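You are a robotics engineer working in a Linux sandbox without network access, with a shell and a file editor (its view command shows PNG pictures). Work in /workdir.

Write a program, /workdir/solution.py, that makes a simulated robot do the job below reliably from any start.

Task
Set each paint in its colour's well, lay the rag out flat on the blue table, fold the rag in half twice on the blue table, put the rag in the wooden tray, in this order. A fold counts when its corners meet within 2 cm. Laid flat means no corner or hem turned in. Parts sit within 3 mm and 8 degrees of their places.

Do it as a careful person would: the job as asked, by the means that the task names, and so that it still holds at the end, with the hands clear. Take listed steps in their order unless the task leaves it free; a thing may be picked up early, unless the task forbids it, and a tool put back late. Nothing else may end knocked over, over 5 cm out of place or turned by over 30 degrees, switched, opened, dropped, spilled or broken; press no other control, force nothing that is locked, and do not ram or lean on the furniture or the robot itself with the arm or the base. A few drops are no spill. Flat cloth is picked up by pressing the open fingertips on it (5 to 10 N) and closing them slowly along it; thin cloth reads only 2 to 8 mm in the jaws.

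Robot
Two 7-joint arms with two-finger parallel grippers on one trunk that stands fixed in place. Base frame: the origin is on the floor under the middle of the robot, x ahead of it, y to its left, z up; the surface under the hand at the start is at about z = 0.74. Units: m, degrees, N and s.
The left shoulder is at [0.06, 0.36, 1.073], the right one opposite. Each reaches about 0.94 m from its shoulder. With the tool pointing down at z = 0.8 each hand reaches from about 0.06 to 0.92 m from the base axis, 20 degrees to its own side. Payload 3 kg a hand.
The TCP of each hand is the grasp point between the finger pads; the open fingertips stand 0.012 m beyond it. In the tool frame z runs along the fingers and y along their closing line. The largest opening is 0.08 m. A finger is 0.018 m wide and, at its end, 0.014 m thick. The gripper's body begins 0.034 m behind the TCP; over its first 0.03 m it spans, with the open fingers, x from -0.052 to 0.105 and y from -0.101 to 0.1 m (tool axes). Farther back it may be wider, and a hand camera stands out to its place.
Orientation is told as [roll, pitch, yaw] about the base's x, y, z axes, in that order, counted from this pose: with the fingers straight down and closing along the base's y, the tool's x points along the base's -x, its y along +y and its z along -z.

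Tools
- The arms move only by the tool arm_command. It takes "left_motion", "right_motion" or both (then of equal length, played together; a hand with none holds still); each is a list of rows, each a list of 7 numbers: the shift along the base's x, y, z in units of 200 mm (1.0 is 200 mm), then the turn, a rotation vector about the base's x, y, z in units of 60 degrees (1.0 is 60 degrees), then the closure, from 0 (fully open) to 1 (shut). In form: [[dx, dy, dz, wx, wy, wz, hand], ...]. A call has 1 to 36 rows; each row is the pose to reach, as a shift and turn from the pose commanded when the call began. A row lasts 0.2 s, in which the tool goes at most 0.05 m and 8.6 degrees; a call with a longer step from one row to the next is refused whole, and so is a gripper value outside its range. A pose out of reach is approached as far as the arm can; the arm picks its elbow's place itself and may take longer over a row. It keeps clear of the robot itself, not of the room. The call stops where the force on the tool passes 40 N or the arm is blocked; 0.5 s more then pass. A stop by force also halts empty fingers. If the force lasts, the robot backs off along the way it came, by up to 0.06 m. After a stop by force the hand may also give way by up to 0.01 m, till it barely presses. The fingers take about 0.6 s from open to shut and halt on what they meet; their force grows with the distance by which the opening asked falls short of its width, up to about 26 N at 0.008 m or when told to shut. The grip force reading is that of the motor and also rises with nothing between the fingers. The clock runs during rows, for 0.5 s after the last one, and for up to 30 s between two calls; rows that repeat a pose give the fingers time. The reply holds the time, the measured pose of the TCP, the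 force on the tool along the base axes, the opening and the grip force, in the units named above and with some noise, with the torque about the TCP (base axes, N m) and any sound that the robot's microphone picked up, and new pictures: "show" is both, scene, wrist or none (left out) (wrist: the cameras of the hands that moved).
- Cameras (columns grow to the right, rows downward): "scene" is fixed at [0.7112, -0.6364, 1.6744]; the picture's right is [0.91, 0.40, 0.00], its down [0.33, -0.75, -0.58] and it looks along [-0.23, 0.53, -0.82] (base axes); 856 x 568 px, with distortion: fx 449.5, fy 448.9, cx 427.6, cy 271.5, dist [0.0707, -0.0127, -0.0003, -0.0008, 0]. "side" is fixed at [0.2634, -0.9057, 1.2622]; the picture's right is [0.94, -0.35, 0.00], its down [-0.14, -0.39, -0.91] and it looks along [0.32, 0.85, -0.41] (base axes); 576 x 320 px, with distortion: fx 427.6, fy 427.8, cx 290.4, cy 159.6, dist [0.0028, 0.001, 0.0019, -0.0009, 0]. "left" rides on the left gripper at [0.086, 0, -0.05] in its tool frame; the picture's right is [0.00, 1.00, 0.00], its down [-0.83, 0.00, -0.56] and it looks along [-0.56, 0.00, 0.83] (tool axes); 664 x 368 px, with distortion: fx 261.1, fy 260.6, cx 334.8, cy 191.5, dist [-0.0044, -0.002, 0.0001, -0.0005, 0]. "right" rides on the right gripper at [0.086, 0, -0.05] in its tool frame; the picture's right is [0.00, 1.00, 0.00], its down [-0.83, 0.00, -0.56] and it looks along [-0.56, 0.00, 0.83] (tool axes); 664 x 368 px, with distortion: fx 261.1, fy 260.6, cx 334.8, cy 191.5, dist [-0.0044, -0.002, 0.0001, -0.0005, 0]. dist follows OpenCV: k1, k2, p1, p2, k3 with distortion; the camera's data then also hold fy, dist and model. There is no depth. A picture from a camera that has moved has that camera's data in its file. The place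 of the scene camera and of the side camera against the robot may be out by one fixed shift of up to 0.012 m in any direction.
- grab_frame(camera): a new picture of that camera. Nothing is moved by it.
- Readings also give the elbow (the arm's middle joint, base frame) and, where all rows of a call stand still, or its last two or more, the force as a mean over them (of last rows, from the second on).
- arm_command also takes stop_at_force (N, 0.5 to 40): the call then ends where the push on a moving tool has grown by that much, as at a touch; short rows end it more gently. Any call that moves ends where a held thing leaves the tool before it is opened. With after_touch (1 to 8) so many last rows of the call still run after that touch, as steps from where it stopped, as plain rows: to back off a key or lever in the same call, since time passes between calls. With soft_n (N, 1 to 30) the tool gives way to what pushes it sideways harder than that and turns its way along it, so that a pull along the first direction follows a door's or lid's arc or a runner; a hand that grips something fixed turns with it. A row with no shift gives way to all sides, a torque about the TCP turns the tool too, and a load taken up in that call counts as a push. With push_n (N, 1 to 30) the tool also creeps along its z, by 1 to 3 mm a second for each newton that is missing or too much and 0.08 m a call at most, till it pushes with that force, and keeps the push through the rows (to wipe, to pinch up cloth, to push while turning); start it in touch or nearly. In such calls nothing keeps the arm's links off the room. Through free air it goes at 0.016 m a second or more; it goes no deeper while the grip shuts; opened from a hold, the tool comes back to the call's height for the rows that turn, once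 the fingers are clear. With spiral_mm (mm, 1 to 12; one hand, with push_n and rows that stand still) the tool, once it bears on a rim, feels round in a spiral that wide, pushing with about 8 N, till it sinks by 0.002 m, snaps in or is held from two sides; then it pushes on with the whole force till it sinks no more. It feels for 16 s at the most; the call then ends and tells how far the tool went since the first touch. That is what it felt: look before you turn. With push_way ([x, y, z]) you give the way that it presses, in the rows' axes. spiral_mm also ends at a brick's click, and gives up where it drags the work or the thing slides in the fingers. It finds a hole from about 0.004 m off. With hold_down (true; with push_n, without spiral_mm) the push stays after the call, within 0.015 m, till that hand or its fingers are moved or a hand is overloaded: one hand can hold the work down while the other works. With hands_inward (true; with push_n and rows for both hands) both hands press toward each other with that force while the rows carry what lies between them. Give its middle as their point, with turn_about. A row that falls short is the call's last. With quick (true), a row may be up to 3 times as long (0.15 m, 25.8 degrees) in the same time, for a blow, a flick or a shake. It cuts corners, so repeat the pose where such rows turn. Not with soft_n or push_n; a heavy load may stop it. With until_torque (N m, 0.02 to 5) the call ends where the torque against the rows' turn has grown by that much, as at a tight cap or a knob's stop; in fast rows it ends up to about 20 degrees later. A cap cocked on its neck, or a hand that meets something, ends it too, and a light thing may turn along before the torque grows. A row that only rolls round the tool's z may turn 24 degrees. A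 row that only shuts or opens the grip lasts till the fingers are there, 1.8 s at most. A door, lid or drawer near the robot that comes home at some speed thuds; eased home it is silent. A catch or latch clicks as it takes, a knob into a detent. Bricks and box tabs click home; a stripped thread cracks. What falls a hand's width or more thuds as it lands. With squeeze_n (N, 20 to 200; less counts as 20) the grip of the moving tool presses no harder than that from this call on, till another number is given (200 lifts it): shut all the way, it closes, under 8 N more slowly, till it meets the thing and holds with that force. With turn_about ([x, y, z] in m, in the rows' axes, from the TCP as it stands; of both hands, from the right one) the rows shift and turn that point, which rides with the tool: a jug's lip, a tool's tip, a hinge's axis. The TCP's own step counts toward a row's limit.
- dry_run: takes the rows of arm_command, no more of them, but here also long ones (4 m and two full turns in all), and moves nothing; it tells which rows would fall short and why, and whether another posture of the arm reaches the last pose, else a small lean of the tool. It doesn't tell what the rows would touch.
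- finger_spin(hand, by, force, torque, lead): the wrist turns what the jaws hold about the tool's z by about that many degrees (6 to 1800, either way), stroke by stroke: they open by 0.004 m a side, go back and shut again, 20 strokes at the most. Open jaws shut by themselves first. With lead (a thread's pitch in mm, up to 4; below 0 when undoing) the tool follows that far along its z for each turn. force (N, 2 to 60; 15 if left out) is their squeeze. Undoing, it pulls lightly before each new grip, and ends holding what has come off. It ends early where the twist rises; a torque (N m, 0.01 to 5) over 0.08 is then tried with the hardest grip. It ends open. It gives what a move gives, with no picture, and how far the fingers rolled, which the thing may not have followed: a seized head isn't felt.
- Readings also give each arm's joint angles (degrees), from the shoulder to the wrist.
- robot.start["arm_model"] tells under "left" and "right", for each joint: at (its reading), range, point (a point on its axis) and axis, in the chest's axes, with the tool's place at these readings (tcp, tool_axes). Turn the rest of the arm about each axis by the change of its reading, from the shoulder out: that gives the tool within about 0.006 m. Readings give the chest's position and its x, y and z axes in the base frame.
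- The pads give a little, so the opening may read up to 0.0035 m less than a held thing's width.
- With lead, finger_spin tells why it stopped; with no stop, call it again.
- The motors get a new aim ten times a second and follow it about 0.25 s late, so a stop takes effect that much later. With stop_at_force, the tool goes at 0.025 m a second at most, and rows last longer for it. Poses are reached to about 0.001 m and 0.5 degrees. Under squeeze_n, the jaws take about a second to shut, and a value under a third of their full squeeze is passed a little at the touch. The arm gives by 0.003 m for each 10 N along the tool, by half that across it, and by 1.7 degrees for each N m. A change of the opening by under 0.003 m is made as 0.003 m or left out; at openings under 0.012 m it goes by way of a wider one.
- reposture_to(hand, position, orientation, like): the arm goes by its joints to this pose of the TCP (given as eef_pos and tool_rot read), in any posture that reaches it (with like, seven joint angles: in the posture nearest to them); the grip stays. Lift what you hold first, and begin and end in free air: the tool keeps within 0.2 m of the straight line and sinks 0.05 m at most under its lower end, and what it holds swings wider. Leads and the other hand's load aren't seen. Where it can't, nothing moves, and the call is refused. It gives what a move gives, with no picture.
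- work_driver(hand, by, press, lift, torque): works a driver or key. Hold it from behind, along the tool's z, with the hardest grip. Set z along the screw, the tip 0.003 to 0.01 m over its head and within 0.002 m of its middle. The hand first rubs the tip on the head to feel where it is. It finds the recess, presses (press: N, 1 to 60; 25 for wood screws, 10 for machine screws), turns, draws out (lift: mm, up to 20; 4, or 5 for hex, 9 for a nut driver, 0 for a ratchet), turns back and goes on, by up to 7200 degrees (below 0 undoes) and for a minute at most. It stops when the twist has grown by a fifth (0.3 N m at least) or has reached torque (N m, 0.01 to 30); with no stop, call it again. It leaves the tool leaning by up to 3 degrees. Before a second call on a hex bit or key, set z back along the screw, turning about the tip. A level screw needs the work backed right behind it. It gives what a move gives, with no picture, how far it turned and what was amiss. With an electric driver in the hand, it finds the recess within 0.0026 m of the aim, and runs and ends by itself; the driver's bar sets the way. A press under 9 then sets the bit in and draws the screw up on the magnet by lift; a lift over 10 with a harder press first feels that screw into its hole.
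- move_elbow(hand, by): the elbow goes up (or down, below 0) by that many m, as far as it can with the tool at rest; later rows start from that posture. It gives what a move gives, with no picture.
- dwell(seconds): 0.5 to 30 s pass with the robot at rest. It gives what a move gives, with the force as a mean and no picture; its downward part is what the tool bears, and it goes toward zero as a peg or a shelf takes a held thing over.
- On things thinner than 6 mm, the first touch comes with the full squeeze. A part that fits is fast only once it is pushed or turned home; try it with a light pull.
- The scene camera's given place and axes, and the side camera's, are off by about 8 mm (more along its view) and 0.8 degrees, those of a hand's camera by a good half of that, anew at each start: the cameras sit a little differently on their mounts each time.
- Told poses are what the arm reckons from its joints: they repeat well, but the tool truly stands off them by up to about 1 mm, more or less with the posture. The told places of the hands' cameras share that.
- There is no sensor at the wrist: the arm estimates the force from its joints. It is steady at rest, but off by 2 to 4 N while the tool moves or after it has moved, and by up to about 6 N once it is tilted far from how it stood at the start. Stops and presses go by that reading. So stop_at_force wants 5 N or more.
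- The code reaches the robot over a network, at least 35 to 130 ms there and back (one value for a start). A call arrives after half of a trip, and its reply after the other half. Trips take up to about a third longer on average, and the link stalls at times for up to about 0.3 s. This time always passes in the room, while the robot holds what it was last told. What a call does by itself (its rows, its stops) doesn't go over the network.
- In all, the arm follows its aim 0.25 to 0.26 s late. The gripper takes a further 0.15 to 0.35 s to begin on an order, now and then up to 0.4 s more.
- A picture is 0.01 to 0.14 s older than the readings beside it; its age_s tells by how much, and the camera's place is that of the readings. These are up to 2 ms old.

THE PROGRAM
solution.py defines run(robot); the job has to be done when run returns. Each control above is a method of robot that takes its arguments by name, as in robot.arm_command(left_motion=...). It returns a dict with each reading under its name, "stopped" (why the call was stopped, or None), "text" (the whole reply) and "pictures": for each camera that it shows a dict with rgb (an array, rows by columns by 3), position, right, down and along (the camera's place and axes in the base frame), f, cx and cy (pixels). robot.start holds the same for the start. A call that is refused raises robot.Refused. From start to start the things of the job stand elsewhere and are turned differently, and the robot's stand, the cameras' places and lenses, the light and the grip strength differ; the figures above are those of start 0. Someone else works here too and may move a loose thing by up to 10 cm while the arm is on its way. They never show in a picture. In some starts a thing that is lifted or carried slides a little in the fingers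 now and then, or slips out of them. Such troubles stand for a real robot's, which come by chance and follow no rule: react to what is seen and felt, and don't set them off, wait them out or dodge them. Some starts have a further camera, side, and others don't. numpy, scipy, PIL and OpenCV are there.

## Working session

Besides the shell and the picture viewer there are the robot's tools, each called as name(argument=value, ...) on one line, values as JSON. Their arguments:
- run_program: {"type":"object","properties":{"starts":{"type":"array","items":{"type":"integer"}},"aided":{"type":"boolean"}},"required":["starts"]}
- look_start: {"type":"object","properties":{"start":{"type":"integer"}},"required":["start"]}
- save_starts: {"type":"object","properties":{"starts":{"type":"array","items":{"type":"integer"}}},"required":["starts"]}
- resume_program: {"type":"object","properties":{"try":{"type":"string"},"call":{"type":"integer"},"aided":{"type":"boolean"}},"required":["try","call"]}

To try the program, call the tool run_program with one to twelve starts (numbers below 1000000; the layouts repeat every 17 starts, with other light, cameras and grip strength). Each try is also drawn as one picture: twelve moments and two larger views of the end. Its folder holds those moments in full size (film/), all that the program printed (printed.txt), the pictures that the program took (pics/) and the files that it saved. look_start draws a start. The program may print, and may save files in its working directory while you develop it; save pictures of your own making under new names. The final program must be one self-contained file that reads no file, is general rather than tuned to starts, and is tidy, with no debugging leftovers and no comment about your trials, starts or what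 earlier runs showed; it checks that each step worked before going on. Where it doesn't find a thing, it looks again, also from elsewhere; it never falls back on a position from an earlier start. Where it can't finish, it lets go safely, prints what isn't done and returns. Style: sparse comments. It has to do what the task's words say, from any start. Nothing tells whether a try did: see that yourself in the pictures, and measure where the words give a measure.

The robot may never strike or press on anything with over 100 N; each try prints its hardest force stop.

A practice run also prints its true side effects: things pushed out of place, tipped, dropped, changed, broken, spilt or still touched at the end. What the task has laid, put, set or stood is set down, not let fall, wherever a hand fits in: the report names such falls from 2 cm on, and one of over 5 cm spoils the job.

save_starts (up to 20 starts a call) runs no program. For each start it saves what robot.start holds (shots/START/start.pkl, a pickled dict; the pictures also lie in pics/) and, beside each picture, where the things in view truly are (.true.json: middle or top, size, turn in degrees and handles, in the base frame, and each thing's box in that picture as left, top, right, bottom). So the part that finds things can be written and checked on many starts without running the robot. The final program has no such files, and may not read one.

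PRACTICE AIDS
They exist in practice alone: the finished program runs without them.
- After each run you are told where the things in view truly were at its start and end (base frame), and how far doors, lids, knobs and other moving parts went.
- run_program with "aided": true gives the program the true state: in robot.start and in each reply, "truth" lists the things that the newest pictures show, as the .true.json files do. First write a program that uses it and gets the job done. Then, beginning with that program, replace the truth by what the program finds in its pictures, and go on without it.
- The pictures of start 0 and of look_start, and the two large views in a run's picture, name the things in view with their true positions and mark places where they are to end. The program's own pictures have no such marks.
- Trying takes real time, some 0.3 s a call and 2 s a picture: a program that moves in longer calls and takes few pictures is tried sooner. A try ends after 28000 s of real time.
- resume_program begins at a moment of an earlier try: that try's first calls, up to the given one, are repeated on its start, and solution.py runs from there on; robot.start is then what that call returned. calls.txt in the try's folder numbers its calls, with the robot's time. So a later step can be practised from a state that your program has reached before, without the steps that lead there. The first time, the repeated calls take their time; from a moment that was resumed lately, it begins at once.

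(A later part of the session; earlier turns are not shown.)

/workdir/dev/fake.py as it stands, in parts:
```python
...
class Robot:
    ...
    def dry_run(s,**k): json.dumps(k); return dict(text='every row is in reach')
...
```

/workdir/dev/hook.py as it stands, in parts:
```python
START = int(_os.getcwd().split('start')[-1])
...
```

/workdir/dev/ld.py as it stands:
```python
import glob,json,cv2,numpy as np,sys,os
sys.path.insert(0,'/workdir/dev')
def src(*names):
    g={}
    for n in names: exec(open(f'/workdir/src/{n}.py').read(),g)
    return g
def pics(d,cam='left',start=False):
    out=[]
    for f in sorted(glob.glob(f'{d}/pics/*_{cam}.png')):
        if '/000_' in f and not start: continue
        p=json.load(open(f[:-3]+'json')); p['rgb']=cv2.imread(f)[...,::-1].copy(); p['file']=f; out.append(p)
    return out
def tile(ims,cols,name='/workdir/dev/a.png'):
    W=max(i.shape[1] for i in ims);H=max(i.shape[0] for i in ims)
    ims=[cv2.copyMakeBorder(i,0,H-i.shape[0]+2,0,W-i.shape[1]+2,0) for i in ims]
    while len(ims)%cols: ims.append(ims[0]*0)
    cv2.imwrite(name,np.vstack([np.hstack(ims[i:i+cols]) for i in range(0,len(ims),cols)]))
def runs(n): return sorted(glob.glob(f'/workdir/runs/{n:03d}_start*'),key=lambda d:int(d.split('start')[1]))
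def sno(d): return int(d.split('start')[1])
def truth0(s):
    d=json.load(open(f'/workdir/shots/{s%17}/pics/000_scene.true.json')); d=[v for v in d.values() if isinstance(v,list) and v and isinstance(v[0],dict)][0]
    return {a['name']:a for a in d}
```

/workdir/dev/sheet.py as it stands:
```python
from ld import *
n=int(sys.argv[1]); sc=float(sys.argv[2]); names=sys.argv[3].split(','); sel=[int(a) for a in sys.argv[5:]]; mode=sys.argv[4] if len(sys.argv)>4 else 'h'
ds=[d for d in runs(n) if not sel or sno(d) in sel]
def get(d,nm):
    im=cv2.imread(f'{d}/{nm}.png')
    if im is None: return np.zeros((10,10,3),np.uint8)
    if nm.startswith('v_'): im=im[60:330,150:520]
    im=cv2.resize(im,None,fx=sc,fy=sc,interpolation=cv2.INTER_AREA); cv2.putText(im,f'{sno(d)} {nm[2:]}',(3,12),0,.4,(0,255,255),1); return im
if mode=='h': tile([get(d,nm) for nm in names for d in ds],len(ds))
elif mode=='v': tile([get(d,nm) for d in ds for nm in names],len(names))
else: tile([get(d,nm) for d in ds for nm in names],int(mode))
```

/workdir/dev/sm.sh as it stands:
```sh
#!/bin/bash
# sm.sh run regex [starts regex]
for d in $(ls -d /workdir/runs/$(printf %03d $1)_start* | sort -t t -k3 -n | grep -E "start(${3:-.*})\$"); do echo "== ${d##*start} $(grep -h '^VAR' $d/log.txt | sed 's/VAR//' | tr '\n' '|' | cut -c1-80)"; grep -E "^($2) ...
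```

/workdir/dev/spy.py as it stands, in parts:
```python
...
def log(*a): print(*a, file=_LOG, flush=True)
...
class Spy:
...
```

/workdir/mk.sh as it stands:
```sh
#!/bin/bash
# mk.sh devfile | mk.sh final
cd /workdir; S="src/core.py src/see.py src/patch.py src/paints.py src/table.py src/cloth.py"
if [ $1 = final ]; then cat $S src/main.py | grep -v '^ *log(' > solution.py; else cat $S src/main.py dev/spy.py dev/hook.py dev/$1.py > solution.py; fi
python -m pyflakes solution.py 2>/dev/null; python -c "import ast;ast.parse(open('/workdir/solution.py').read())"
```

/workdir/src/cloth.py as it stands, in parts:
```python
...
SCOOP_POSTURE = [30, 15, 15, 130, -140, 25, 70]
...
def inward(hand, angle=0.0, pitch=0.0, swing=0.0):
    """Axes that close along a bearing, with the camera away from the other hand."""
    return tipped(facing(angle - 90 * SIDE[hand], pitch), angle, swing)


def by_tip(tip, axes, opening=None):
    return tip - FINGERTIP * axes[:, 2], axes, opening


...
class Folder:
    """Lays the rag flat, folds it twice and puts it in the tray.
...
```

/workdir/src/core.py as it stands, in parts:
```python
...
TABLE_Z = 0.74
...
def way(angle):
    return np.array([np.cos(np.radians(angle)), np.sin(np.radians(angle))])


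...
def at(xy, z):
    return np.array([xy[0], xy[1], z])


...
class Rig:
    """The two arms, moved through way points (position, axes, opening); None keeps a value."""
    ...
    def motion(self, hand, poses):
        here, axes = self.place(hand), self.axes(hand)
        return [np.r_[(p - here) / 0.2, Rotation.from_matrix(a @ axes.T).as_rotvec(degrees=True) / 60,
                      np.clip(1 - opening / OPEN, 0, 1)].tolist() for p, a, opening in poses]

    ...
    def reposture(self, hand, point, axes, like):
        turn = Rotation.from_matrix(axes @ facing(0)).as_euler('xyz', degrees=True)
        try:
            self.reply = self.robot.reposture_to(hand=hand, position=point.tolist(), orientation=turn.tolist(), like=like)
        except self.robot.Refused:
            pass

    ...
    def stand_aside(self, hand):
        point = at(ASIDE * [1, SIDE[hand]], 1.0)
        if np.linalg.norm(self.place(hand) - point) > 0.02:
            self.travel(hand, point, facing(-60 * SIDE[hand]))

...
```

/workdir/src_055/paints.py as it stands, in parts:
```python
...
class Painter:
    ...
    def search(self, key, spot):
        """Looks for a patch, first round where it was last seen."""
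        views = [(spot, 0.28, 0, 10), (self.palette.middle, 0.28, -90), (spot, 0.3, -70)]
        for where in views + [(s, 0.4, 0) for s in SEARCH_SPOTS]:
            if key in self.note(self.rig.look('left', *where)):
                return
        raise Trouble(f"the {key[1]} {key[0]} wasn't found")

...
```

```bash
cd /workdir/dev && ./sm.sh 59 'UV|N |SEE' 212 | head -70; grep -n -B12 -A6 "left the tool" ../runs/059_start212/log.txt | cut -c1-200; ls ../runs/059_start212/*.png | xargs -n1 basename | tr '\n' ' '
```

```text
== 212 
table 346 lane 0 end -563
SEE draw_on_table1 u [76 82 371 357] v [256 71 22 235] size [319 236] angle -3.9 area 0.578
draw_on_table1 u [80 81 372 357] v [244 72 23 236] z [1 4 1 1] max 366 top 43
SEE draw_on_table2 u [116 93 399 405] v [193 -117 -155 154] size [313 332] angle -4.3 area 0.918
draw_on_table2 u [114 92 399 398] v [194 -117 -153 152] z [1 5 1 15] max 449 top 21
SEE lay_flat1 u [55 55 366 368] v [176 -142 -152 156] size [335 322] angle -3.4 area 0.956
lay_flat1 u [53 55 367 365] v [177 -140 -150 154] z [1 6 1 10] max 453 top 17
SEE lay_flat2 u [57 51 364 371] v [171 -148 -153 161] size [329 325] angle -1.0 area 0.967
lay_flat2 u [55 51 365 370] v [171 -148 -151 156] z [1 5 1 10] max 446 top 11
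SEE lay_flat3 u [57 51 368 372] v [171 -148 -152 161] size [328 325] angle -1.0 area 0.971
lay_flat3 u [55 51 368 370] v [171 -148 -151 156] z [1 5 1 11] max 449 top 11
lay_flat None
SEE first_fold1 u [2 1 296 290] v [168 -153 -149 165] size [303 326] angle 0.0 area 0.913
first_fold1 u [-20 -23 296 290] v [166 -152 -148 159] z [-13 1 1 11] max 445 top 11
align [-2 -2]
low 42
shut_first_fold1 True 019 019
shut_first_fold1 u [-11 -8 296 290] v [164 -146 -148 159] z [27 31 1 11] max 438 top 31
raised 0
far [array([287, 157]), array([295, -146])] [24 21]
turn_over True
SEE first_fold2 u [137 140 294 294] v [165 -160 -152 168] size [168 330] angle 0.0 area 0.501
first_fold2 u [291 292 297 289] v [164 -151 -147 159] z [18 5 1 7] max 315 top 18
first_fold True
SEE second_fold1 u [25 40 357 349] v [71 -84 -72 85] size [330 167] angle 2.0 area 0.497
second_fold1 u [352 38 42 348] v [-69 -82 -87 -67] z [18 4 1 7] max 314 top 18
SEE second_fold2 u [2 3 301 296] v [75 -91 -80 77] size [300 168] angle 0.4 area 0.462
second_fold2 u [296 -20 -16 292] v [-77 -83 -88 -75] z [18 -2 -5 7] max 316 top 18
low 42
shut_second_fold1 True 028 025
shut_second_fold1 u [296 -8 -4 292] v [-77 -78 -85 -75] z [18 32 27 7] max 304 top 35
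raised 0
far [array([290, -70])] [15]
turn_over True
SEE second_fold3 u [142 143 295 303] v [75 -92 -82 90] size [170 177] angle 3.2 area 0.266
second_fold3 u [292 307 301 288] v [-78 -62 -65 -77] z [16 8 15 4] max 24 top 33
second_fold True
SEE take_square1 u [137 147 168 207] v [68 -170 -159 11] size [177 171] angle -43.6 area 0.262
take_square1 u [44 45 47 48] v [-41 -63 -55 -40] z [13 6 13 1] max 23 top 33
SEE take_square2 u [70 76 98 119] v [53 -186 -174 15] size [178 170] angle -45.0 area 0.251
take_square2 u [-27 -26 -24 -22] v [-51 -74 -67 -51] z [11 5 12 -1] max 24 top 33
low 42
shut_take_square1 True 797 043
shut_take_square1 u [-12 -15 -13 -9] v [-49 -74 -67 -51] z [36 32 38 31] max 25 top 38
take_square True
lay_in_tray True
in_tray True [173 165]
tray1 u [-87 -64 -71 -85] v [-79 -90 -84 -78] z [14 10 13 6] max 25 top 33
time 536.9 298 806
265-#125 t=189.7 (2s) 1 stop_at_force=6
266-    l [0.6869, 0.2215, 0.7542] [-0.1, 0.1, -86.2] F=[-1.2, 1.1, 2.4] gap=0.044 gf=0.1 q=[2, 45, 11, 103, -14, 33, -65]
267-    STOP stopped in row 1 (left hand): the force on the tool changed by as much as was asked; the commanded pose now lies on the row's line, as far along as the tool got
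268-#126 t=191.5 (4s) 1 stop_at_force=6
269-    r [0.699, 0.0328, 0.7541] [0.0, 0.2, 93.7] F=[-0.7, 0.2, -0.2] gap=0.044 gf=0.1 q=[25, 62, 10, 69, -12, 50, -57]
270-    STOP stopped in row 1 (right hand): the force on the tool changed by as much as was asked; the commanded pose now lies on the row's line, as far along as the tool got
271-#127 t=192.5 (2s) 2 push_n=7
272-    l [0.6864, 0.2223, 0.7538] [-0.1, 0.1, -86.2] F=[-1.9, -0.3, 7.5] gap=0.0443 gf=0.9 q=[2, 45, 11, 103, -14, 33, -65]
273-    r [0.699, 0.0327, 0.7537] [0.1, 0.1, 93.7] F=[-2.3, 0.0, 7.8] gap=0.0443 gf=1.1 q=[25, 63, 10, 68, -12, 50, -57]
274-#128 t=196.8 (10s) 6 push_n=7
275-    l [0.6868, 0.2225, 0.7542] [-0.2, 0.2, -86.2] F=[-0.9, -0.7, 2.5] gap=0.0127 gf=1.1 q=[2, 45, 11, 103, -14, 33, -65]
276-    r [0.6989, 0.0332, 0.7541] [0.0, 0.1, 93.7] F=[-0.4, -0.1, 1.9] gap=0.0115 gf=0.1 q=[25, 62, 10, 69, -12, 50, -57]
277:    STOP stopped in row 6 (left hand): the held thing left the tool; the commanded pose is now the measured one
278-#129 t=202.8 (15s) 3 push_n=7 squeeze_n=26
279-    l [0.6879, 0.2218, 0.7538] [-0.1, 0.3, -86.2] F=[-2.4, 1.6, 7.6] gap=0.0028 gf=26.9 q=[2, 45, 11, 103, -14, 34, -65]
280-    r [0.6997, 0.0334, 0.7539] [-0.2, 0.0, 93.6] F=[-0.9, 1.0, 7.9] gap=0.0056 gf=4.3 q=[25, 63, 10, 68, -12, 50, -57]
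281-#130 t=208.0 (16s) 23 
282-    l [0.3938, 0.1444, 1.0694] [-0.1, -0.1, -90.1] F=[0.0, -10.9, 1.6] gap=0.0028 gf=26.7 q=[8, -28, 23, 145, 12, 62, -68]
283-    r [0.3945, -0.1442, 1.0687] [0.1, -0.1, 90.2] F=[-0.3, 11.9, 0.3] gap=0.0025 gf=26.8 q=[19, -27, 13, 146, 7, 61, -63]
film.png t_draw_on_table1.png t_draw_on_table2.png t_first_fold1.png t_first_fold2.png t_lay_flat1.png t_lay_flat2.png t_lay_flat3.png t_second_fold1.png t_second_fold2.png t_second_fold3.png t_take_square1.png t_take_square2.png t_tray1.png v_scoop1_l.png v_scoop1_r.png v_scoop2_l.png v_scoop2_r.png v_scoop3_l.png v_scoop3_r.png v_scoop4_l.png v_scoop4_r.png v_scoop5_r.png v_scoop6_r.png 
```

```bash
cd /workdir/dev && python sheet.py 59 0.8 t_draw_on_table1,t_draw_on_table2,t_lay_flat3,t_first_fold2,t_second_fold2,t_second_fold3,t_take_square1,t_tray1 4 212 207
```

```text
(no output)
```

View /workdir/dev/a.png

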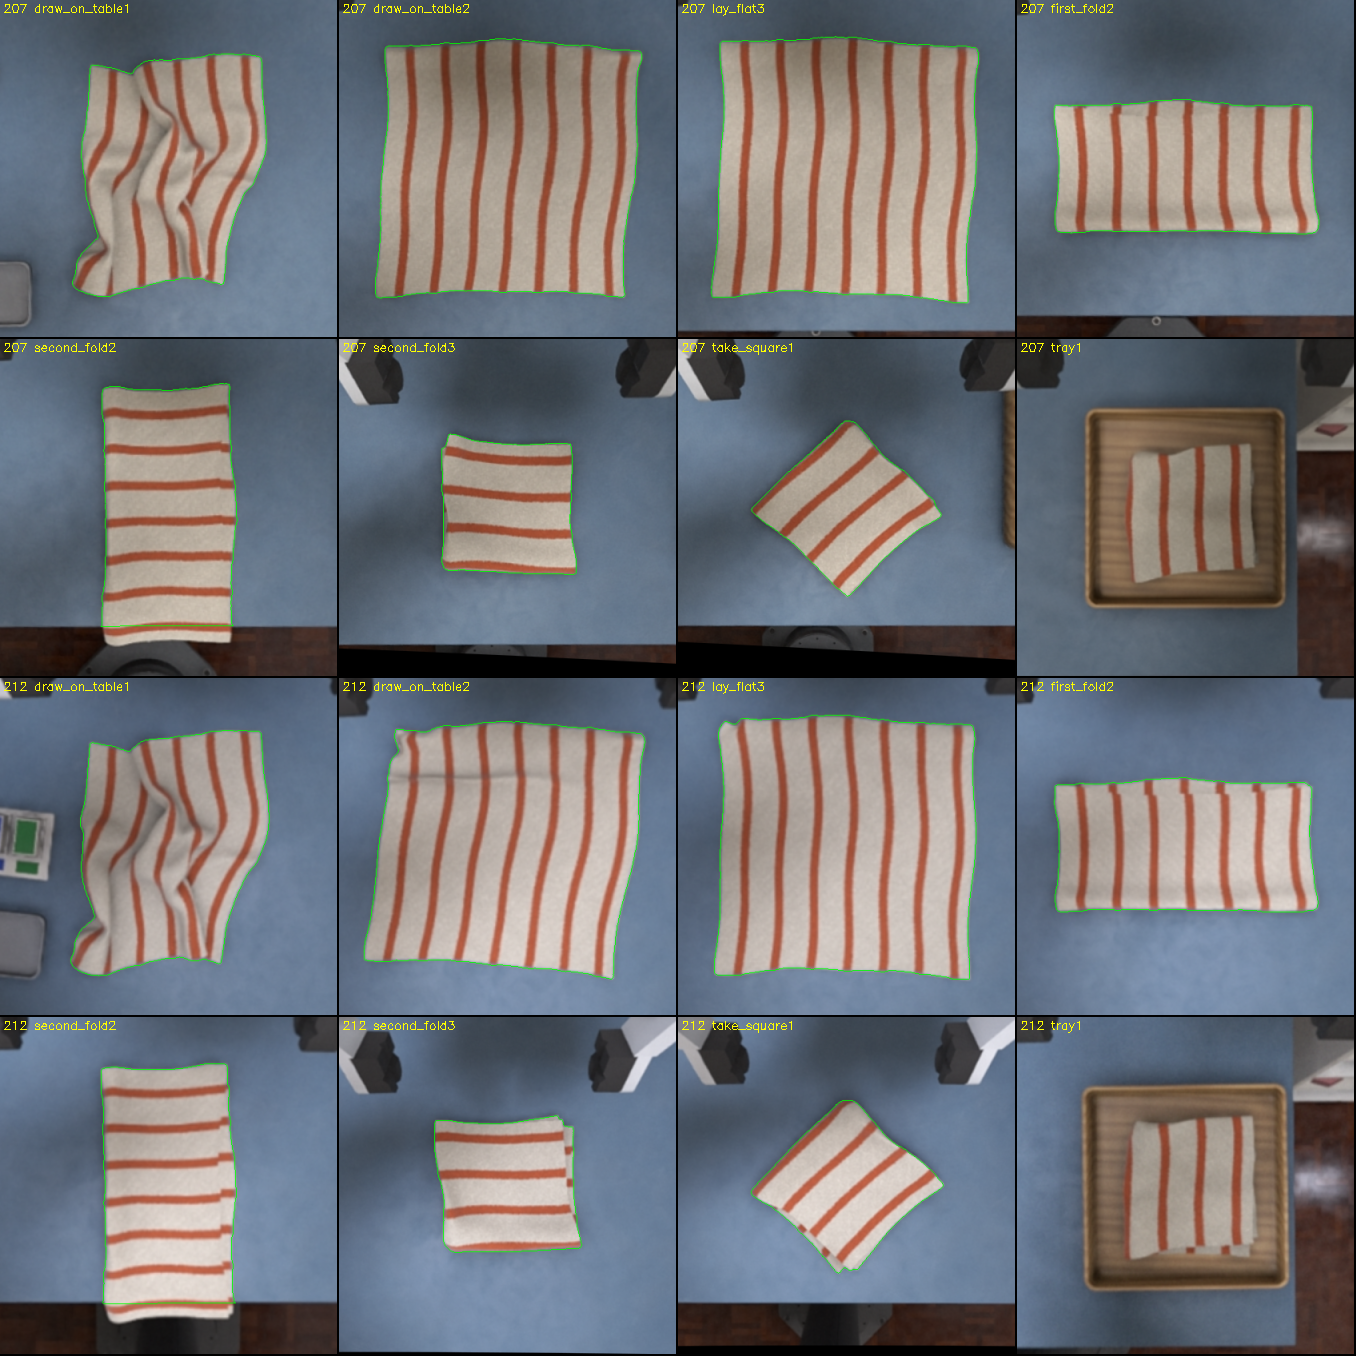

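```bash
cd /workdir/dev && cat ld.py; cat > f2.py <<'EOF'
from ld import *
import re
def nums(l,k): return np.array(re.search(' '+k+r' \[(.*?)\]',l)[1].split(),float)
def P(l): return np.array([nums(l,'u'),nums(l,'v'),nums(l,'z')]).T
f=lambda a:','.join('%d'%x for x in a)
for r in sys.argv[1:]:
  for d in runs(int(r)):
    L=open(d+'/log.txt').read().split('\n')
    try:
        i=next(i for i,l in enumerate(L) if l.startswith('UV shut_second_fold') and 'True' in L[i-2]+L[i-1])
    except StopIteration: continue
    pre=[l for l in L[:i] if l.startswith('UV second_fold')][-1]; see=[l for l in L[:i] if l.startswith('SEE second_fold')][-1]
    far=next(l for l in L[i:] if l.startswith('N far')); post=next(l for l in L[i:] if l.startswith('UV second_fold')); see2=next(l for l in L[i:] if l.startswith('SEE second_fold'))
    A,B,C=P(pre),P(L[i]),P(post); fe=np.array(re.findall(r'-?\d+',far),float); su,sv=nums(see,'u'),nums(see,'v')
    print('%3d'%sno(d),'pre c1',f(A[1]),'c2',f(A[2]),'c0',f(A[0]),'c3',f(A[3]),'| see near v',int(sv[1]),'far',f((su[2],sv[2])),'oh',int(fe[2]),'close',f(fe[:2]),'| shut c1',f(B[1,:2]),'c2',f(B[2,:2]),'| end c0',f(C[0]),'c3',f(C[3]),'d1',f(C[1]-C[3]),'d2',f(C[2]-C[3]),'=',post.split('max ')[1].split()[0],'size',f(nums(see2,'size')))
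EOF
python f2.py 58 59
```

```text
import glob,json,cv2,numpy as np,sys,os
sys.path.insert(0,'/workdir/dev')
def src(*names):
    g={}
    for n in names: exec(open(f'/workdir/src/{n}.py').read(),g)
    return g
def pics(d,cam='left',start=False):
    out=[]
    for f in sorted(glob.glob(f'{d}/pics/*_{cam}.png')):
        if '/000_' in f and not start: continue
        p=json.load(open(f[:-3]+'json')); p['rgb']=cv2.imread(f)[...,::-1].copy(); p['file']=f; out.append(p)
    return out
def tile(ims,cols,name='/workdir/dev/a.png'):
    W=max(i.shape[1] for i in ims);H=max(i.shape[0] for i in ims)
    ims=[cv2.copyMakeBorder(i,0,H-i.shape[0]+2,0,W-i.shape[1]+2,0) for i in ims]
    while len(ims)%cols: ims.append(ims[0]*0)
    cv2.imwrite(name,np.vstack([np.hstack(ims[i:i+cols]) for i in range(0,len(ims),cols)]))
def runs(n): return sorted(glob.glob(f'/workdir/runs/{n:03d}_start*'),key=lambda d:int(d.split('start')[1]))
def sno(d): return int(d.split('start')[1])
def truth0(s):
    d=json.load(open(f'/workdir/shots/{s%17}/pics/000_scene.true.json')); d=[v for v in d.values() if isinstance(v,list) and v and isinstance(v[0],dict)][0]
    return {a['name']:a for a in d}
  1 pre c1 -17,-83,-1 c2 -18,-83,-5 c0 301,-72,12 c3 300,-78,1 | see near v -88 far 302,-77 oh 16 close 299,-79 | shut c1 -6,-78 c2 -4,-80 | end c0 301,-73,3 c3 298,-78,1 d1 6,0,5 d2 3,-1,12 = 12 size 170,175
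  3 pre c1 -19,-78,-1 c2 -22,-79,-5 c0 301,-81,8 c3 298,-82,1 | see near v -83 far 305,-83 oh 21 close 257,-85 | shut c1 -6,-74 c2 -7,-76 | end c0 253,-88,7 c3 248,-88,1 d1 7,2,7 d2 4,2,12 = 12 size 171,173
  8 pre c1 -19,-79,-3 c2 -16,-82,-6 c0 300,-74,13 c3 297,-79,1 | see near v -85 far 303,-76 oh 17 close 293,-80 | shut c1 -8,-75 c2 -4,-78 | end c0 298,-76,8 c3 294,-80,1 d1 8,4,9 d2 1,2,14 = 14 size 172,170
 11 pre c1 -18,-88,-1 c2 -17,-89,-6 c0 300,-84,15 c3 298,-89,1 | see near v -93 far 302,-88 oh 16 close 294,-91 | shut c1 -7,-83 c2 -5,-85 | end c0 302,-86,9 c3 297,-90,1 d1 6,0,12 d2 0,-1,14 = 14 size 171,168
 15 pre c1 -17,-82,0 c2 -20,-80,-5 c0 303,-75,2 c3 298,-79,1 | see near v -85 far 305,-75 oh 19 close 295,-79 | shut c1 -5,-78 c2 -6,-77 | end c0 295,-78,2 c3 290,-82,1 d1 5,1,7 d2 4,3,12 = 12 size 173,172
 16 pre c1 -16,-63,-1 c2 -18,-61,-4 c0 303,-51,8 c3 301,-60,1 | see near v -69 far 300,-61 oh 17 close 296,-62 | shut c1 -5,-60 c2 -3,-60 | end c0 299,-53,6 c3 297,-61,1 d1 0,-1,7 d2 -2,0,9 = 9 size 174,172
 57 pre c1 -15,-86,1 c2 -19,-91,-5 c0 298,-77,13 c3 301,-89,1 | see near v -96 far 301,-90 oh 15 close 300,-90 | shut c1 3,-81 c2 2,-87 | end c0 300,-78,4 c3 301,-89,1 d1 -3,6,4 d2 -4,-1,9 = 13 size 166,176
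 74 pre c1 -18,-84,-1 c2 -18,-87,-5 c0 301,-89,7 c3 298,-89,1 | see near v -91 far 303,-91 oh 16 close 303,-88 | shut c1 1,-78 c2 3,-82 | end c0 303,-89,5 c3 299,-90,1 d1 5,6,10 d2 -1,4,14 = 14 size 170,169
204 pre c1 -19,-84,-1 c2 -20,-83,-6 c0 300,-80,10 c3 298,-86,1 | see near v -87 far 298,-86 oh 21 close 296,-85 | shut c1 -7,-79 c2 -6,-79 | end c0 300,-80,2 c3 297,-87,1 d1 0,-1,4 d2 -2,0,13 = 14 size 171,167
205 pre c1 -18,-82,-2 c2 -17,-82,-5 c0 301,-74,4 c3 298,-78,1 | see near v -85 far 300,-76 oh 17 close 295,-76 | shut c1 -6,-77 c2 -4,-78 | end c0 298,-74,3 c3 294,-79,1 d1 8,2,7 d2 4,2,14 = 14 size 174,170
206 pre c1 -19,-103,0 c2 -19,-106,-4 c0 302,-103,2 c3 299,-105,1 | see near v -109 far 301,-104 oh 19 close 216,-111 | shut c1 -6,-99 c2 -5,-102 | end c0 217,-110,2 c3 213,-111,1 d1 3,-1,5 d2 0,-3,11 = 11 size 178,167
207 pre c1 -19,-78,0 c2 -21,-80,-5 c0 301,-76,8 c3 300,-76,1 | see near v -83 far 305,-78 oh 18 close 250,-78 | shut c1 -6,-73 c2 -6,-76 | end c0 252,-78,5 c3 250,-79,1 d1 3,2,5 d2 1,0,11 = 11 size 176,168
208 pre c1 -18,-19,-1 c2 -20,-20,-4 c0 304,-13,2 c3 301,-16,1 | see near v -25 far 305,-15 oh 15 close 252,-23 | shut c1 -6,-15 c2 -6,-17 | end c0 254,-20,2 c3 251,-23,1 d1 5,0,5 d2 3,-2,10 = 10 size 178,170
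209 pre c1 -20,-78,-3 c2 -19,-82,-5 c0 299,-79,6 c3 300,-75,1 | see near v -83 far 303,-80 oh 17 close 258,-85 | shut c1 -8,-72 c2 -5,-78 | end c0 258,-91,3 c3 258,-86,1 d1 10,2,4 d2 2,-2,11 = 12 size 170,175
210 pre c1 -17,-81,-1 c2 -18,-83,-4 c0 301,-82,8 c3 300,-82,1 | see near v -87 far 303,-82 oh 16 close 297,-83 | shut c1 2,-75 c2 3,-78 | end c0 302,-81,7 c3 300,-82,1 d1 2,1,8 d2 -5,-2,11 = 12 size 166,171
211 pre c1 -18,-111,-3 c2 -16,-114,-5 c0 300,-108,11 c3 300,-109,1 | see near v -119 far 302,-112 oh 17 close 293,-114 | shut c1 -7,-107 c2 -3,-111 | end c0 299,-108,7 c3 297,-109,1 d1 3,0,9 d2 -2,-3,13 = 13 size 170,169
212 pre c1 -20,-83,-2 c2 -16,-88,-5 c0 296,-77,18 c3 292,-75,7 | see near v -91 far 301,-80 oh 15 close 290,-70 | shut c1 -8,-78 c2 -4,-85 | end c0 292,-78,16 c3 288,-77,4 d1 19,15,4 d2 13,12,11 = 24 size 170,177
227 pre c1 -14,-81,1 c2 -18,-84,-5 c0 301,-77,13 c3 300,-87,1 | see near v -88 far 301,-88 oh 17 close 302,-89 | shut c1 4,-76 c2 4,-80 | end c0 306,-78,5 c3 303,-87,1 d1 -3,2,4 d2 -5,-2,10 = 14 size 167,174
244 pre c1 -18,-72,-1 c2 -18,-82,-5 c0 295,-78,14 c3 299,-89,1 | see near v -88 far 299,-91 oh 18 close 306,-87 | shut c1 2,-65 c2 6,-78 | end c0 303,-76,7 c3 305,-87,1 d1 4,14,6 d2 -4,5,9 = 15 size 167,178
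261 pre c1 -16,-79,1 c2 -18,-83,-5 c0 300,-78,8 c3 301,-84,1 | see near v -86 far 300,-84 oh 18 close 301,-84 | shut c1 3,-72 c2 10,-78 | end c0 301,-78,5 c3 301,-84,1 d1 -2,3,5 d2 -11,0,9 = 14 size 165,171
```

```bash
cd /workdir/dev && ./sm.sh 59 'UV (take|shut_take|tray|second_fold3)' '210|227|244|261|205|207' ; python sheet.py 59 0.8 t_take_square2,v_scoop5_r,v_scoop6_r,t_tray1 4 210 227 205 207
```

```text
== 205 
second_fold3 u [298 302 298 294] v [-74 -77 -77 -79] z [3 8 15 1] max 14 top 30
take_square1 u [48 43 46 47] v [-55 -55 -53 -50] z [3 8 14 1] max 13 top 30
take_square2 u [-23 -29 -25 -20] v [-52 -52 -50 -46] z [-1 5 14 -8] max 22 top 30
shut_take_square1 u [-8 -12 -11 -8] v [-52 -53 -50 -47] z [35 41 41 33] max 10 top 41
tray1 u [-82 -81 -81 -89] v [-83 -84 -80 -79] z [8 13 20 6] max 16 top 41
== 207 
second_fold3 u [252 253 251 250] v [-78 -77 -79 -79] z [5 6 12 1] max 11 top 32
take_square1 u [40 40 40 41] v [-53 -53 -50 -50] z [5 6 11 1] max 10 top 31
take_square2 u [-30 -30 -29 -25] v [-52 -52 -49 -50] z [3 5 11 -10] max 21 top 30
shut_take_square1 u [-14 -14 -16 -10] v [-52 -53 -48 -50] z [37 39 42 32] max 11 top 42
tray1 u [-69 -69 -73 -69] v [-89 -85 -82 -86] z [8 12 15 6] max 10 top 42
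== 210 
second_fold3 u [302 302 295 300] v [-81 -81 -84 -82] z [7 9 12 1] max 12 top 34
take_square1 u [95 96 98 95] v [-59 -58 -50 -58] z [7 9 12 1] max 13 top 30
take_square2 u [-24 -23 -20 -20] v [-49 -49 -41 -49] z [6 8 12 -10] max 23 top 30
shut_take_square1 u [-4 -4 -3 8] v [-51 -50 -41 -48] z [39 41 42 18] max 27 top 42
tray1 u [-69 -73 -80 -63] v [-86 -79 -73 -80] z [23 21 20 6] max 23 top 36
== 227 
second_fold3 u [306 300 298 303] v [-78 -85 -89 -87] z [5 5 11 1] max 14 top 33
take_square1 u [100 100 99 97] v [-67 -57 -52 -59] z [5 5 10 1] max 15 top 31
take_square2 u [-20 -20 -21 -21] v [-65 -55 -50 -58] z [4 4 10 -9] max 20 top 31
shut_take_square1 u [0 -2 -4 11] v [-66 -55 -48 -59] z [32 37 42 15] max 32 top 42
tray1 u [-65 -77 -82 -65] v [-82 -71 -68 -72] z [23 20 23 6] max 24 top 31
== 244 
second_fold3 u [303 309 301 305] v [-76 -73 -82 -87] z [7 7 10 1] max 15 top 38
take_square1 u [105 104 103 96] v [-65 -69 -56 -60] z [4 6 7 1] max 13 top 35
take_square2 u [-16 -17 -19 -20] v [-54 -58 -44 -49] z [4 5 8 -12] max 20 top 35
shut_take_square1 u [0 0 -4 8] v [-54 -59 -42 -48] z [34 37 41 20] max 24 top 41
tray1 u [-65 -64 -81 -66] v [-83 -79 -72 -77] z [19 19 18 6] max 19 top 37
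== 261 
second_fold3 u [301 299 290 301] v [-78 -81 -84 -84] z [5 6 10 1] max 14 top 34
take_square1 u [97 97 100 93] v [-60 -56 -48 -56] z [5 5 10 1] max 13 top 33
take_square2 u [-20 -20 -17 -21] v [-54 -50 -41 -50] z [5 6 10 -11] max 23 top 33
shut_take_square1 u [-2 -3 -2 11] v [-56 -51 -41 -51] z [37 40 41 14] max 31 top 41
tray1 u [-70 -76 -82 -65] v [-82 -75 -68 -72] z [23 21 21 6] max 23 top 33
```

View /workdir/dev/a.png

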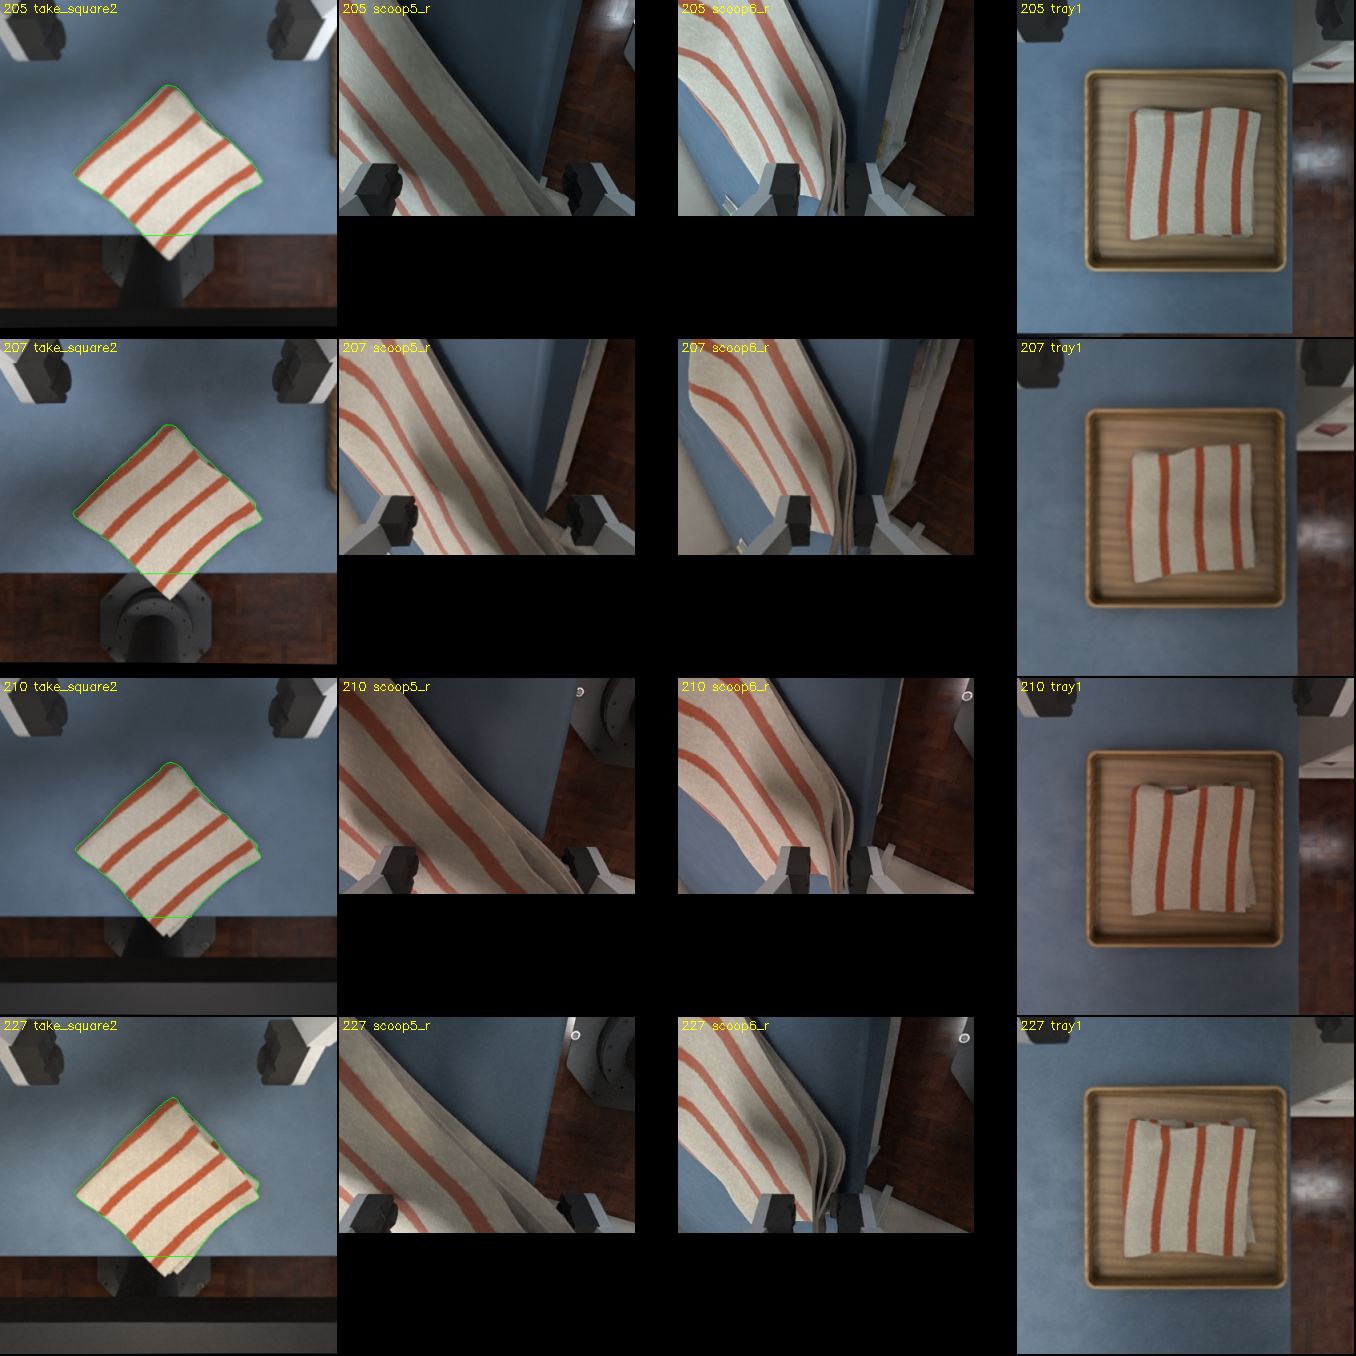

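```bash
cd /workdir && cat > dev/r4.py <<'EOF'

def run(robot):
    rig = Rig(Spy(robot)); f = Folder(rig); rig.stand_aside('left'); rig.stand_aside('right')
    ang, pitch = {6: (0, 0), 23: (25, 0), 40: (45, 0), 57: (-25, 0), 74: (0, -20), 91: (0, 20)}[START]
    for edge in (0.245, 0.195):
      for y in (-0.05, -0.15, -0.22, -0.28, -0.34, -0.42, -0.5):
        def pose(x, z, opening, swing):
            across = opening / 2 * at(np.cos(np.radians(swing)) * way(ang), np.sin(np.radians(swing)))
            return {'right': by_tip([edge + x, y, TABLE_Z + z] + across, inward('right', ang, pitch, swing), opening)}
        ready = pose(0.57 - edge, 0.14, 0.066, 45)
        rig.reposture('right', *ready['right'][:2], SCOOP_POSTURE)
        why = ''
        for low in (42, 38, 34, 30, 27, 24, 20, 17, 12):
            overhang = 0.027; depth, high = min(0.032, 0.078 * np.sin(np.radians(low)) - 0.009), min(45, low + 12)
            under = min(-0.009, (depth + 0.002) * np.tan(np.radians(low)) - overhang + 0.001)
            path = [pose(-overhang - 0.012, 0.04, 0.078, low), pose(-overhang - 0.012, -depth, 0.078, low),
                    pose(under, -depth, 0.078, low), pose(under + 0.001, -0.005, 0.055, 0.7 * low + 0.3 * high),
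                    pose(0.6 * under, 0.006, 0.035, 0.3 * low + 0.7 * high), pose(0.001, 0.009 + 0.0004 * (45 - high), 0.02, high)]
            t = robot.dry_run(right_motion=rig.motion('right', [(p['right'][0] - [0, 0, 0.003], *p['right'][1:]) for p in path]))['text']
            if 'short' not in t: break
            why = t
        else: low = 0
        log('N', ang, pitch, edge, y, 'low', low, why[:230].replace('\n', ' '))
EOF
./mk.sh r4
```

```text
(no output)
```

run_program(starts=[6,23,40,57,74,91], aided=true)

```text
start 6: the program ran to its end; ended at 44 s after 136 calls; force stops 0; side effects: none; picture: runs/060_start6/film.png
truly, at the start (base frame, m): enamel palette middle [0.499, 0.372, 0.745], turned 59.0 degrees; paint pan middle [0.314, 0.455, 0.751], turned -86.0 degrees; paint pan middle [0.321, 0.362, 0.751], turned -81.0 degrees; paint pan middle [0.307, 0.547, 0.751], turned -91.0 degrees; paint pan middle [0.31, 0.501, 0.751], turned -81.0 degrees; paint pan middle [0.317, 0.408, 0.751], turned -91.0 degrees; rag middle [0.467, 0.144, 0.75], its own corners [[0.326, 0.244, 0.741], [0.329, 0.07, 0.744], [0.614, 0.023, 0.741], [0.604, 0.235, 0.741]], 59% lying open; blue table top [0.595, 0.14, 0.74], turned 90.0 degrees; cloth tray top [0.512, -0.154, 0.745], turned -74.0 degrees; wooden tray middle [0.512, -0.154, 0.755], turned -74.0 degrees; grey paint tray middle [0.314, 0.455, 0.745], turned -86.0 degrees
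truly, at the end (base frame, m): enamel palette middle [0.499, 0.372, 0.745], turned 59.0 degrees; paint pan middle [0.314, 0.455, 0.751], turned -86.0 degrees; paint pan middle [0.321, 0.362, 0.751], turned -81.0 degrees; paint pan middle [0.307, 0.547, 0.751], turned -91.0 degrees; paint pan middle [0.31, 0.501, 0.751], turned -81.0 degrees; paint pan middle [0.317, 0.408, 0.751], turned -91.0 degrees; rag middle [0.467, 0.144, 0.75], its own corners [[0.326, 0.244, 0.741], [0.329, 0.07, 0.744], [0.614, 0.023, 0.741], [0.604, 0.235, 0.741]], 59% lying open; blue table top [0.595, 0.14, 0.74], turned 90.0 degrees; cloth tray top [0.512, -0.154, 0.745], turned -74.0 degrees; grey paint tray middle [0.314, 0.455, 0.745], turned -86.0 degrees; wooden tray middle [0.512, -0.154, 0.755], turned -74.0 degrees

start 23: the program ran to its end; ended at 37 s after 130 calls; force stops 0; side effects: none; picture: runs/060_start23/film.png
truly, at the start (base frame, m): enamel palette middle [0.499, 0.372, 0.745], turned 59.0 degrees; paint pan middle [0.314, 0.455, 0.751], turned -86.0 degrees; paint pan middle [0.32, 0.362, 0.751], turned -81.0 degrees; paint pan middle [0.307, 0.548, 0.751], turned -91.0 degrees; paint pan middle [0.31, 0.501, 0.751], turned -81.0 degrees; paint pan middle [0.317, 0.409, 0.751], turned -91.0 degrees; rag middle [0.467, 0.144, 0.75], its own corners [[0.325, 0.244, 0.741], [0.329, 0.07, 0.744], [0.614, 0.023, 0.741], [0.604, 0.236, 0.741]], 59% lying open; blue table top [0.595, 0.14, 0.74], turned 90.0 degrees; cloth tray top [0.512, -0.154, 0.745], turned -74.0 degrees; wooden tray middle [0.512, -0.154, 0.755], turned -74.0 degrees; grey paint tray middle [0.314, 0.455, 0.745], turned -86.0 degrees
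truly, at the end (base frame, m): enamel palette middle [0.499, 0.372, 0.745], turned 59.0 degrees; paint pan middle [0.314, 0.455, 0.751], turned -86.0 degrees; paint pan middle [0.32, 0.362, 0.751], turned -81.0 degrees; paint pan middle [0.307, 0.548, 0.751], turned -91.0 degrees; paint pan middle [0.31, 0.501, 0.751], turned -81.0 degrees; paint pan middle [0.317, 0.409, 0.751], turned -91.0 degrees; rag middle [0.467, 0.144, 0.75], its own corners [[0.325, 0.244, 0.741], [0.329, 0.07, 0.744], [0.614, 0.023, 0.741], [0.604, 0.236, 0.741]], 59% lying open; blue table top [0.595, 0.14, 0.74], turned 90.0 degrees; cloth tray top [0.512, -0.154, 0.745], turned -74.0 degrees; grey paint tray middle [0.314, 0.455, 0.745], turned -86.0 degrees; wooden tray middle [0.512, -0.154, 0.755], turned -74.0 degrees

start 40: the program ran to its end; ended at 37 s after 138 calls; force stops 0; side effects: none; picture: runs/060_start40/film.png
truly, at the start (base frame, m): enamel palette middle [0.499, 0.372, 0.745], turned 59.0 degrees; paint pan middle [0.314, 0.455, 0.751], turned -86.0 degrees; paint pan middle [0.32, 0.362, 0.751], turned -81.0 degrees; paint pan middle [0.307, 0.548, 0.751], turned -91.0 degrees; paint pan middle [0.31, 0.501, 0.751], turned -81.0 degrees; paint pan middle [0.317, 0.409, 0.751], turned -91.0 degrees; rag middle [0.467, 0.144, 0.75], its own corners [[0.325, 0.244, 0.741], [0.329, 0.07, 0.744], [0.614, 0.023, 0.741], [0.604, 0.236, 0.741]], 59% lying open; blue table top [0.595, 0.14, 0.74], turned 90.0 degrees; cloth tray top [0.512, -0.154, 0.745], turned -74.0 degrees; wooden tray middle [0.512, -0.154, 0.755], turned -74.0 degrees; grey paint tray middle [0.314, 0.455, 0.745], turned -86.0 degrees
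truly, at the end (base frame, m): enamel palette middle [0.499, 0.372, 0.745], turned 59.0 degrees; paint pan middle [0.314, 0.455, 0.751], turned -86.0 degrees; paint pan middle [0.32, 0.362, 0.751], turned -81.0 degrees; paint pan middle [0.307, 0.548, 0.751], turned -91.0 degrees; paint pan middle [0.31, 0.501, 0.751], turned -81.0 degrees; paint pan middle [0.317, 0.409, 0.751], turned -91.0 degrees; rag middle [0.467, 0.144, 0.75], its own corners [[0.325, 0.244, 0.741], [0.329, 0.07, 0.744], [0.614, 0.023, 0.741], [0.604, 0.236, 0.741]], 59% lying open; blue table top [0.595, 0.14, 0.74], turned 90.0 degrees; cloth tray top [0.512, -0.154, 0.745], turned -74.0 degrees; grey paint tray middle [0.314, 0.455, 0.745], turned -86.0 degrees; wooden tray middle [0.512, -0.154, 0.755], turned -74.0 degrees

start 57: the program ran to its end; ended at 35 s after 138 calls; force stops 0; side effects: none; picture: runs/060_start57/film.png
truly, at the start (base frame, m): enamel palette middle [0.499, 0.372, 0.745], turned 59.0 degrees; paint pan middle [0.314, 0.455, 0.751], turned -86.0 degrees; paint pan middle [0.321, 0.362, 0.751], turned -81.0 degrees; paint pan middle [0.307, 0.547, 0.751], turned -91.0 degrees; paint pan middle [0.31, 0.501, 0.751], turned -81.0 degrees; paint pan middle [0.317, 0.408, 0.751], turned -91.0 degrees; rag middle [0.467, 0.144, 0.75], its own corners [[0.326, 0.244, 0.741], [0.329, 0.07, 0.744], [0.614, 0.023, 0.741], [0.604, 0.235, 0.741]], 59% lying open; blue table top [0.595, 0.14, 0.74], turned 90.0 degrees; cloth tray top [0.512, -0.154, 0.745], turned -74.0 degrees; wooden tray middle [0.512, -0.154, 0.755], turned -74.0 degrees; grey paint tray middle [0.314, 0.455, 0.745], turned -86.0 degrees
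truly, at the end (base frame, m): enamel palette middle [0.499, 0.372, 0.745], turned 59.0 degrees; paint pan middle [0.314, 0.455, 0.751], turned -86.0 degrees; paint pan middle [0.321, 0.362, 0.751], turned -81.0 degrees; paint pan middle [0.307, 0.547, 0.751], turned -91.0 degrees; paint pan middle [0.31, 0.501, 0.751], turned -81.0 degrees; paint pan middle [0.317, 0.408, 0.751], turned -91.0 degrees; rag middle [0.467, 0.144, 0.75], its own corners [[0.326, 0.244, 0.741], [0.329, 0.07, 0.744], [0.614, 0.023, 0.741], [0.604, 0.235, 0.741]], 59% lying open; blue table top [0.595, 0.14, 0.74], turned 90.0 degrees; cloth tray top [0.512, -0.154, 0.745], turned -74.0 degrees; grey paint tray middle [0.314, 0.455, 0.745], turned -86.0 degrees; wooden tray middle [0.512, -0.154, 0.755], turned -74.0 degrees

start 74: the program ran to its end; ended at 36 s after 132 calls; force stops 0; side effects: none; picture: runs/060_start74/film.png
truly, at the start (base frame, m): enamel palette middle [0.499, 0.372, 0.745], turned 59.0 degrees; paint pan middle [0.314, 0.455, 0.751], turned -86.0 degrees; paint pan middle [0.321, 0.362, 0.751], turned -81.0 degrees; paint pan middle [0.307, 0.547, 0.751], turned -91.0 degrees; paint pan middle [0.31, 0.501, 0.751], turned -81.0 degrees; paint pan middle [0.317, 0.408, 0.751], turned -91.0 degrees; rag middle [0.467, 0.144, 0.75], its own corners [[0.326, 0.244, 0.741], [0.329, 0.07, 0.744], [0.614, 0.023, 0.741], [0.604, 0.235, 0.741]], 59% lying open; blue table top [0.595, 0.14, 0.74], turned 90.0 degrees; cloth tray top [0.512, -0.154, 0.745], turned -74.0 degrees; wooden tray middle [0.512, -0.154, 0.755], turned -74.0 degrees; grey paint tray middle [0.314, 0.455, 0.745], turned -86.0 degrees
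truly, at the end (base frame, m): enamel palette middle [0.499, 0.372, 0.745], turned 59.0 degrees; paint pan middle [0.314, 0.455, 0.751], turned -86.0 degrees; paint pan middle [0.321, 0.362, 0.751], turned -81.0 degrees; paint pan middle [0.307, 0.547, 0.751], turned -91.0 degrees; paint pan middle [0.31, 0.501, 0.751], turned -81.0 degrees; paint pan middle [0.317, 0.408, 0.751], turned -91.0 degrees; rag middle [0.467, 0.144, 0.75], its own corners [[0.326, 0.244, 0.741], [0.329, 0.07, 0.744], [0.614, 0.023, 0.741], [0.604, 0.235, 0.741]], 59% lying open; blue table top [0.595, 0.14, 0.74], turned 90.0 degrees; cloth tray top [0.512, -0.154, 0.745], turned -74.0 degrees; grey paint tray middle [0.314, 0.455, 0.745], turned -86.0 degrees; wooden tray middle [0.512, -0.154, 0.755], turned -74.0 degrees

start 91: the program ran to its end; ended at 40 s after 139 calls; force stops 0; side effects: none; picture: runs/060_start91/film.png
truly, at the start (base frame, m): enamel palette middle [0.499, 0.372, 0.745], turned 59.0 degrees; paint pan middle [0.314, 0.455, 0.751], turned -86.0 degrees; paint pan middle [0.32, 0.362, 0.751], turned -81.0 degrees; paint pan middle [0.307, 0.548, 0.751], turned -91.0 degrees; paint pan middle [0.31, 0.501, 0.751], turned -81.0 degrees; paint pan middle [0.317, 0.409, 0.751], turned -91.0 degrees; rag middle [0.467, 0.144, 0.75], its own corners [[0.325, 0.244, 0.741], [0.329, 0.07, 0.744], [0.614, 0.023, 0.741], [0.604, 0.236, 0.741]], 59% lying open; blue table top [0.595, 0.14, 0.74], turned 90.0 degrees; cloth tray top [0.512, -0.154, 0.745], turned -74.0 degrees; wooden tray middle [0.512, -0.154, 0.755], turned -74.0 degrees; grey paint tray middle [0.314, 0.455, 0.745], turned -86.0 degrees
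truly, at the end (base frame, m): enamel palette middle [0.499, 0.372, 0.745], turned 59.0 degrees; paint pan middle [0.314, 0.455, 0.751], turned -86.0 degrees; paint pan middle [0.32, 0.362, 0.751], turned -81.0 degrees; paint pan middle [0.307, 0.548, 0.751], turned -91.0 degrees; paint pan middle [0.31, 0.501, 0.751], turned -81.0 degrees; paint pan middle [0.317, 0.409, 0.751], turned -91.0 degrees; rag middle [0.467, 0.144, 0.75], its own corners [[0.325, 0.244, 0.741], [0.329, 0.07, 0.744], [0.614, 0.023, 0.741], [0.604, 0.236, 0.741]], 59% lying open; blue table top [0.595, 0.14, 0.74], turned 90.0 degrees; cloth tray top [0.512, -0.154, 0.745], turned -74.0 degrees; grey paint tray middle [0.314, 0.455, 0.745], turned -86.0 degrees; wooden tray middle [0.512, -0.154, 0.755], turned -74.0 degrees
```

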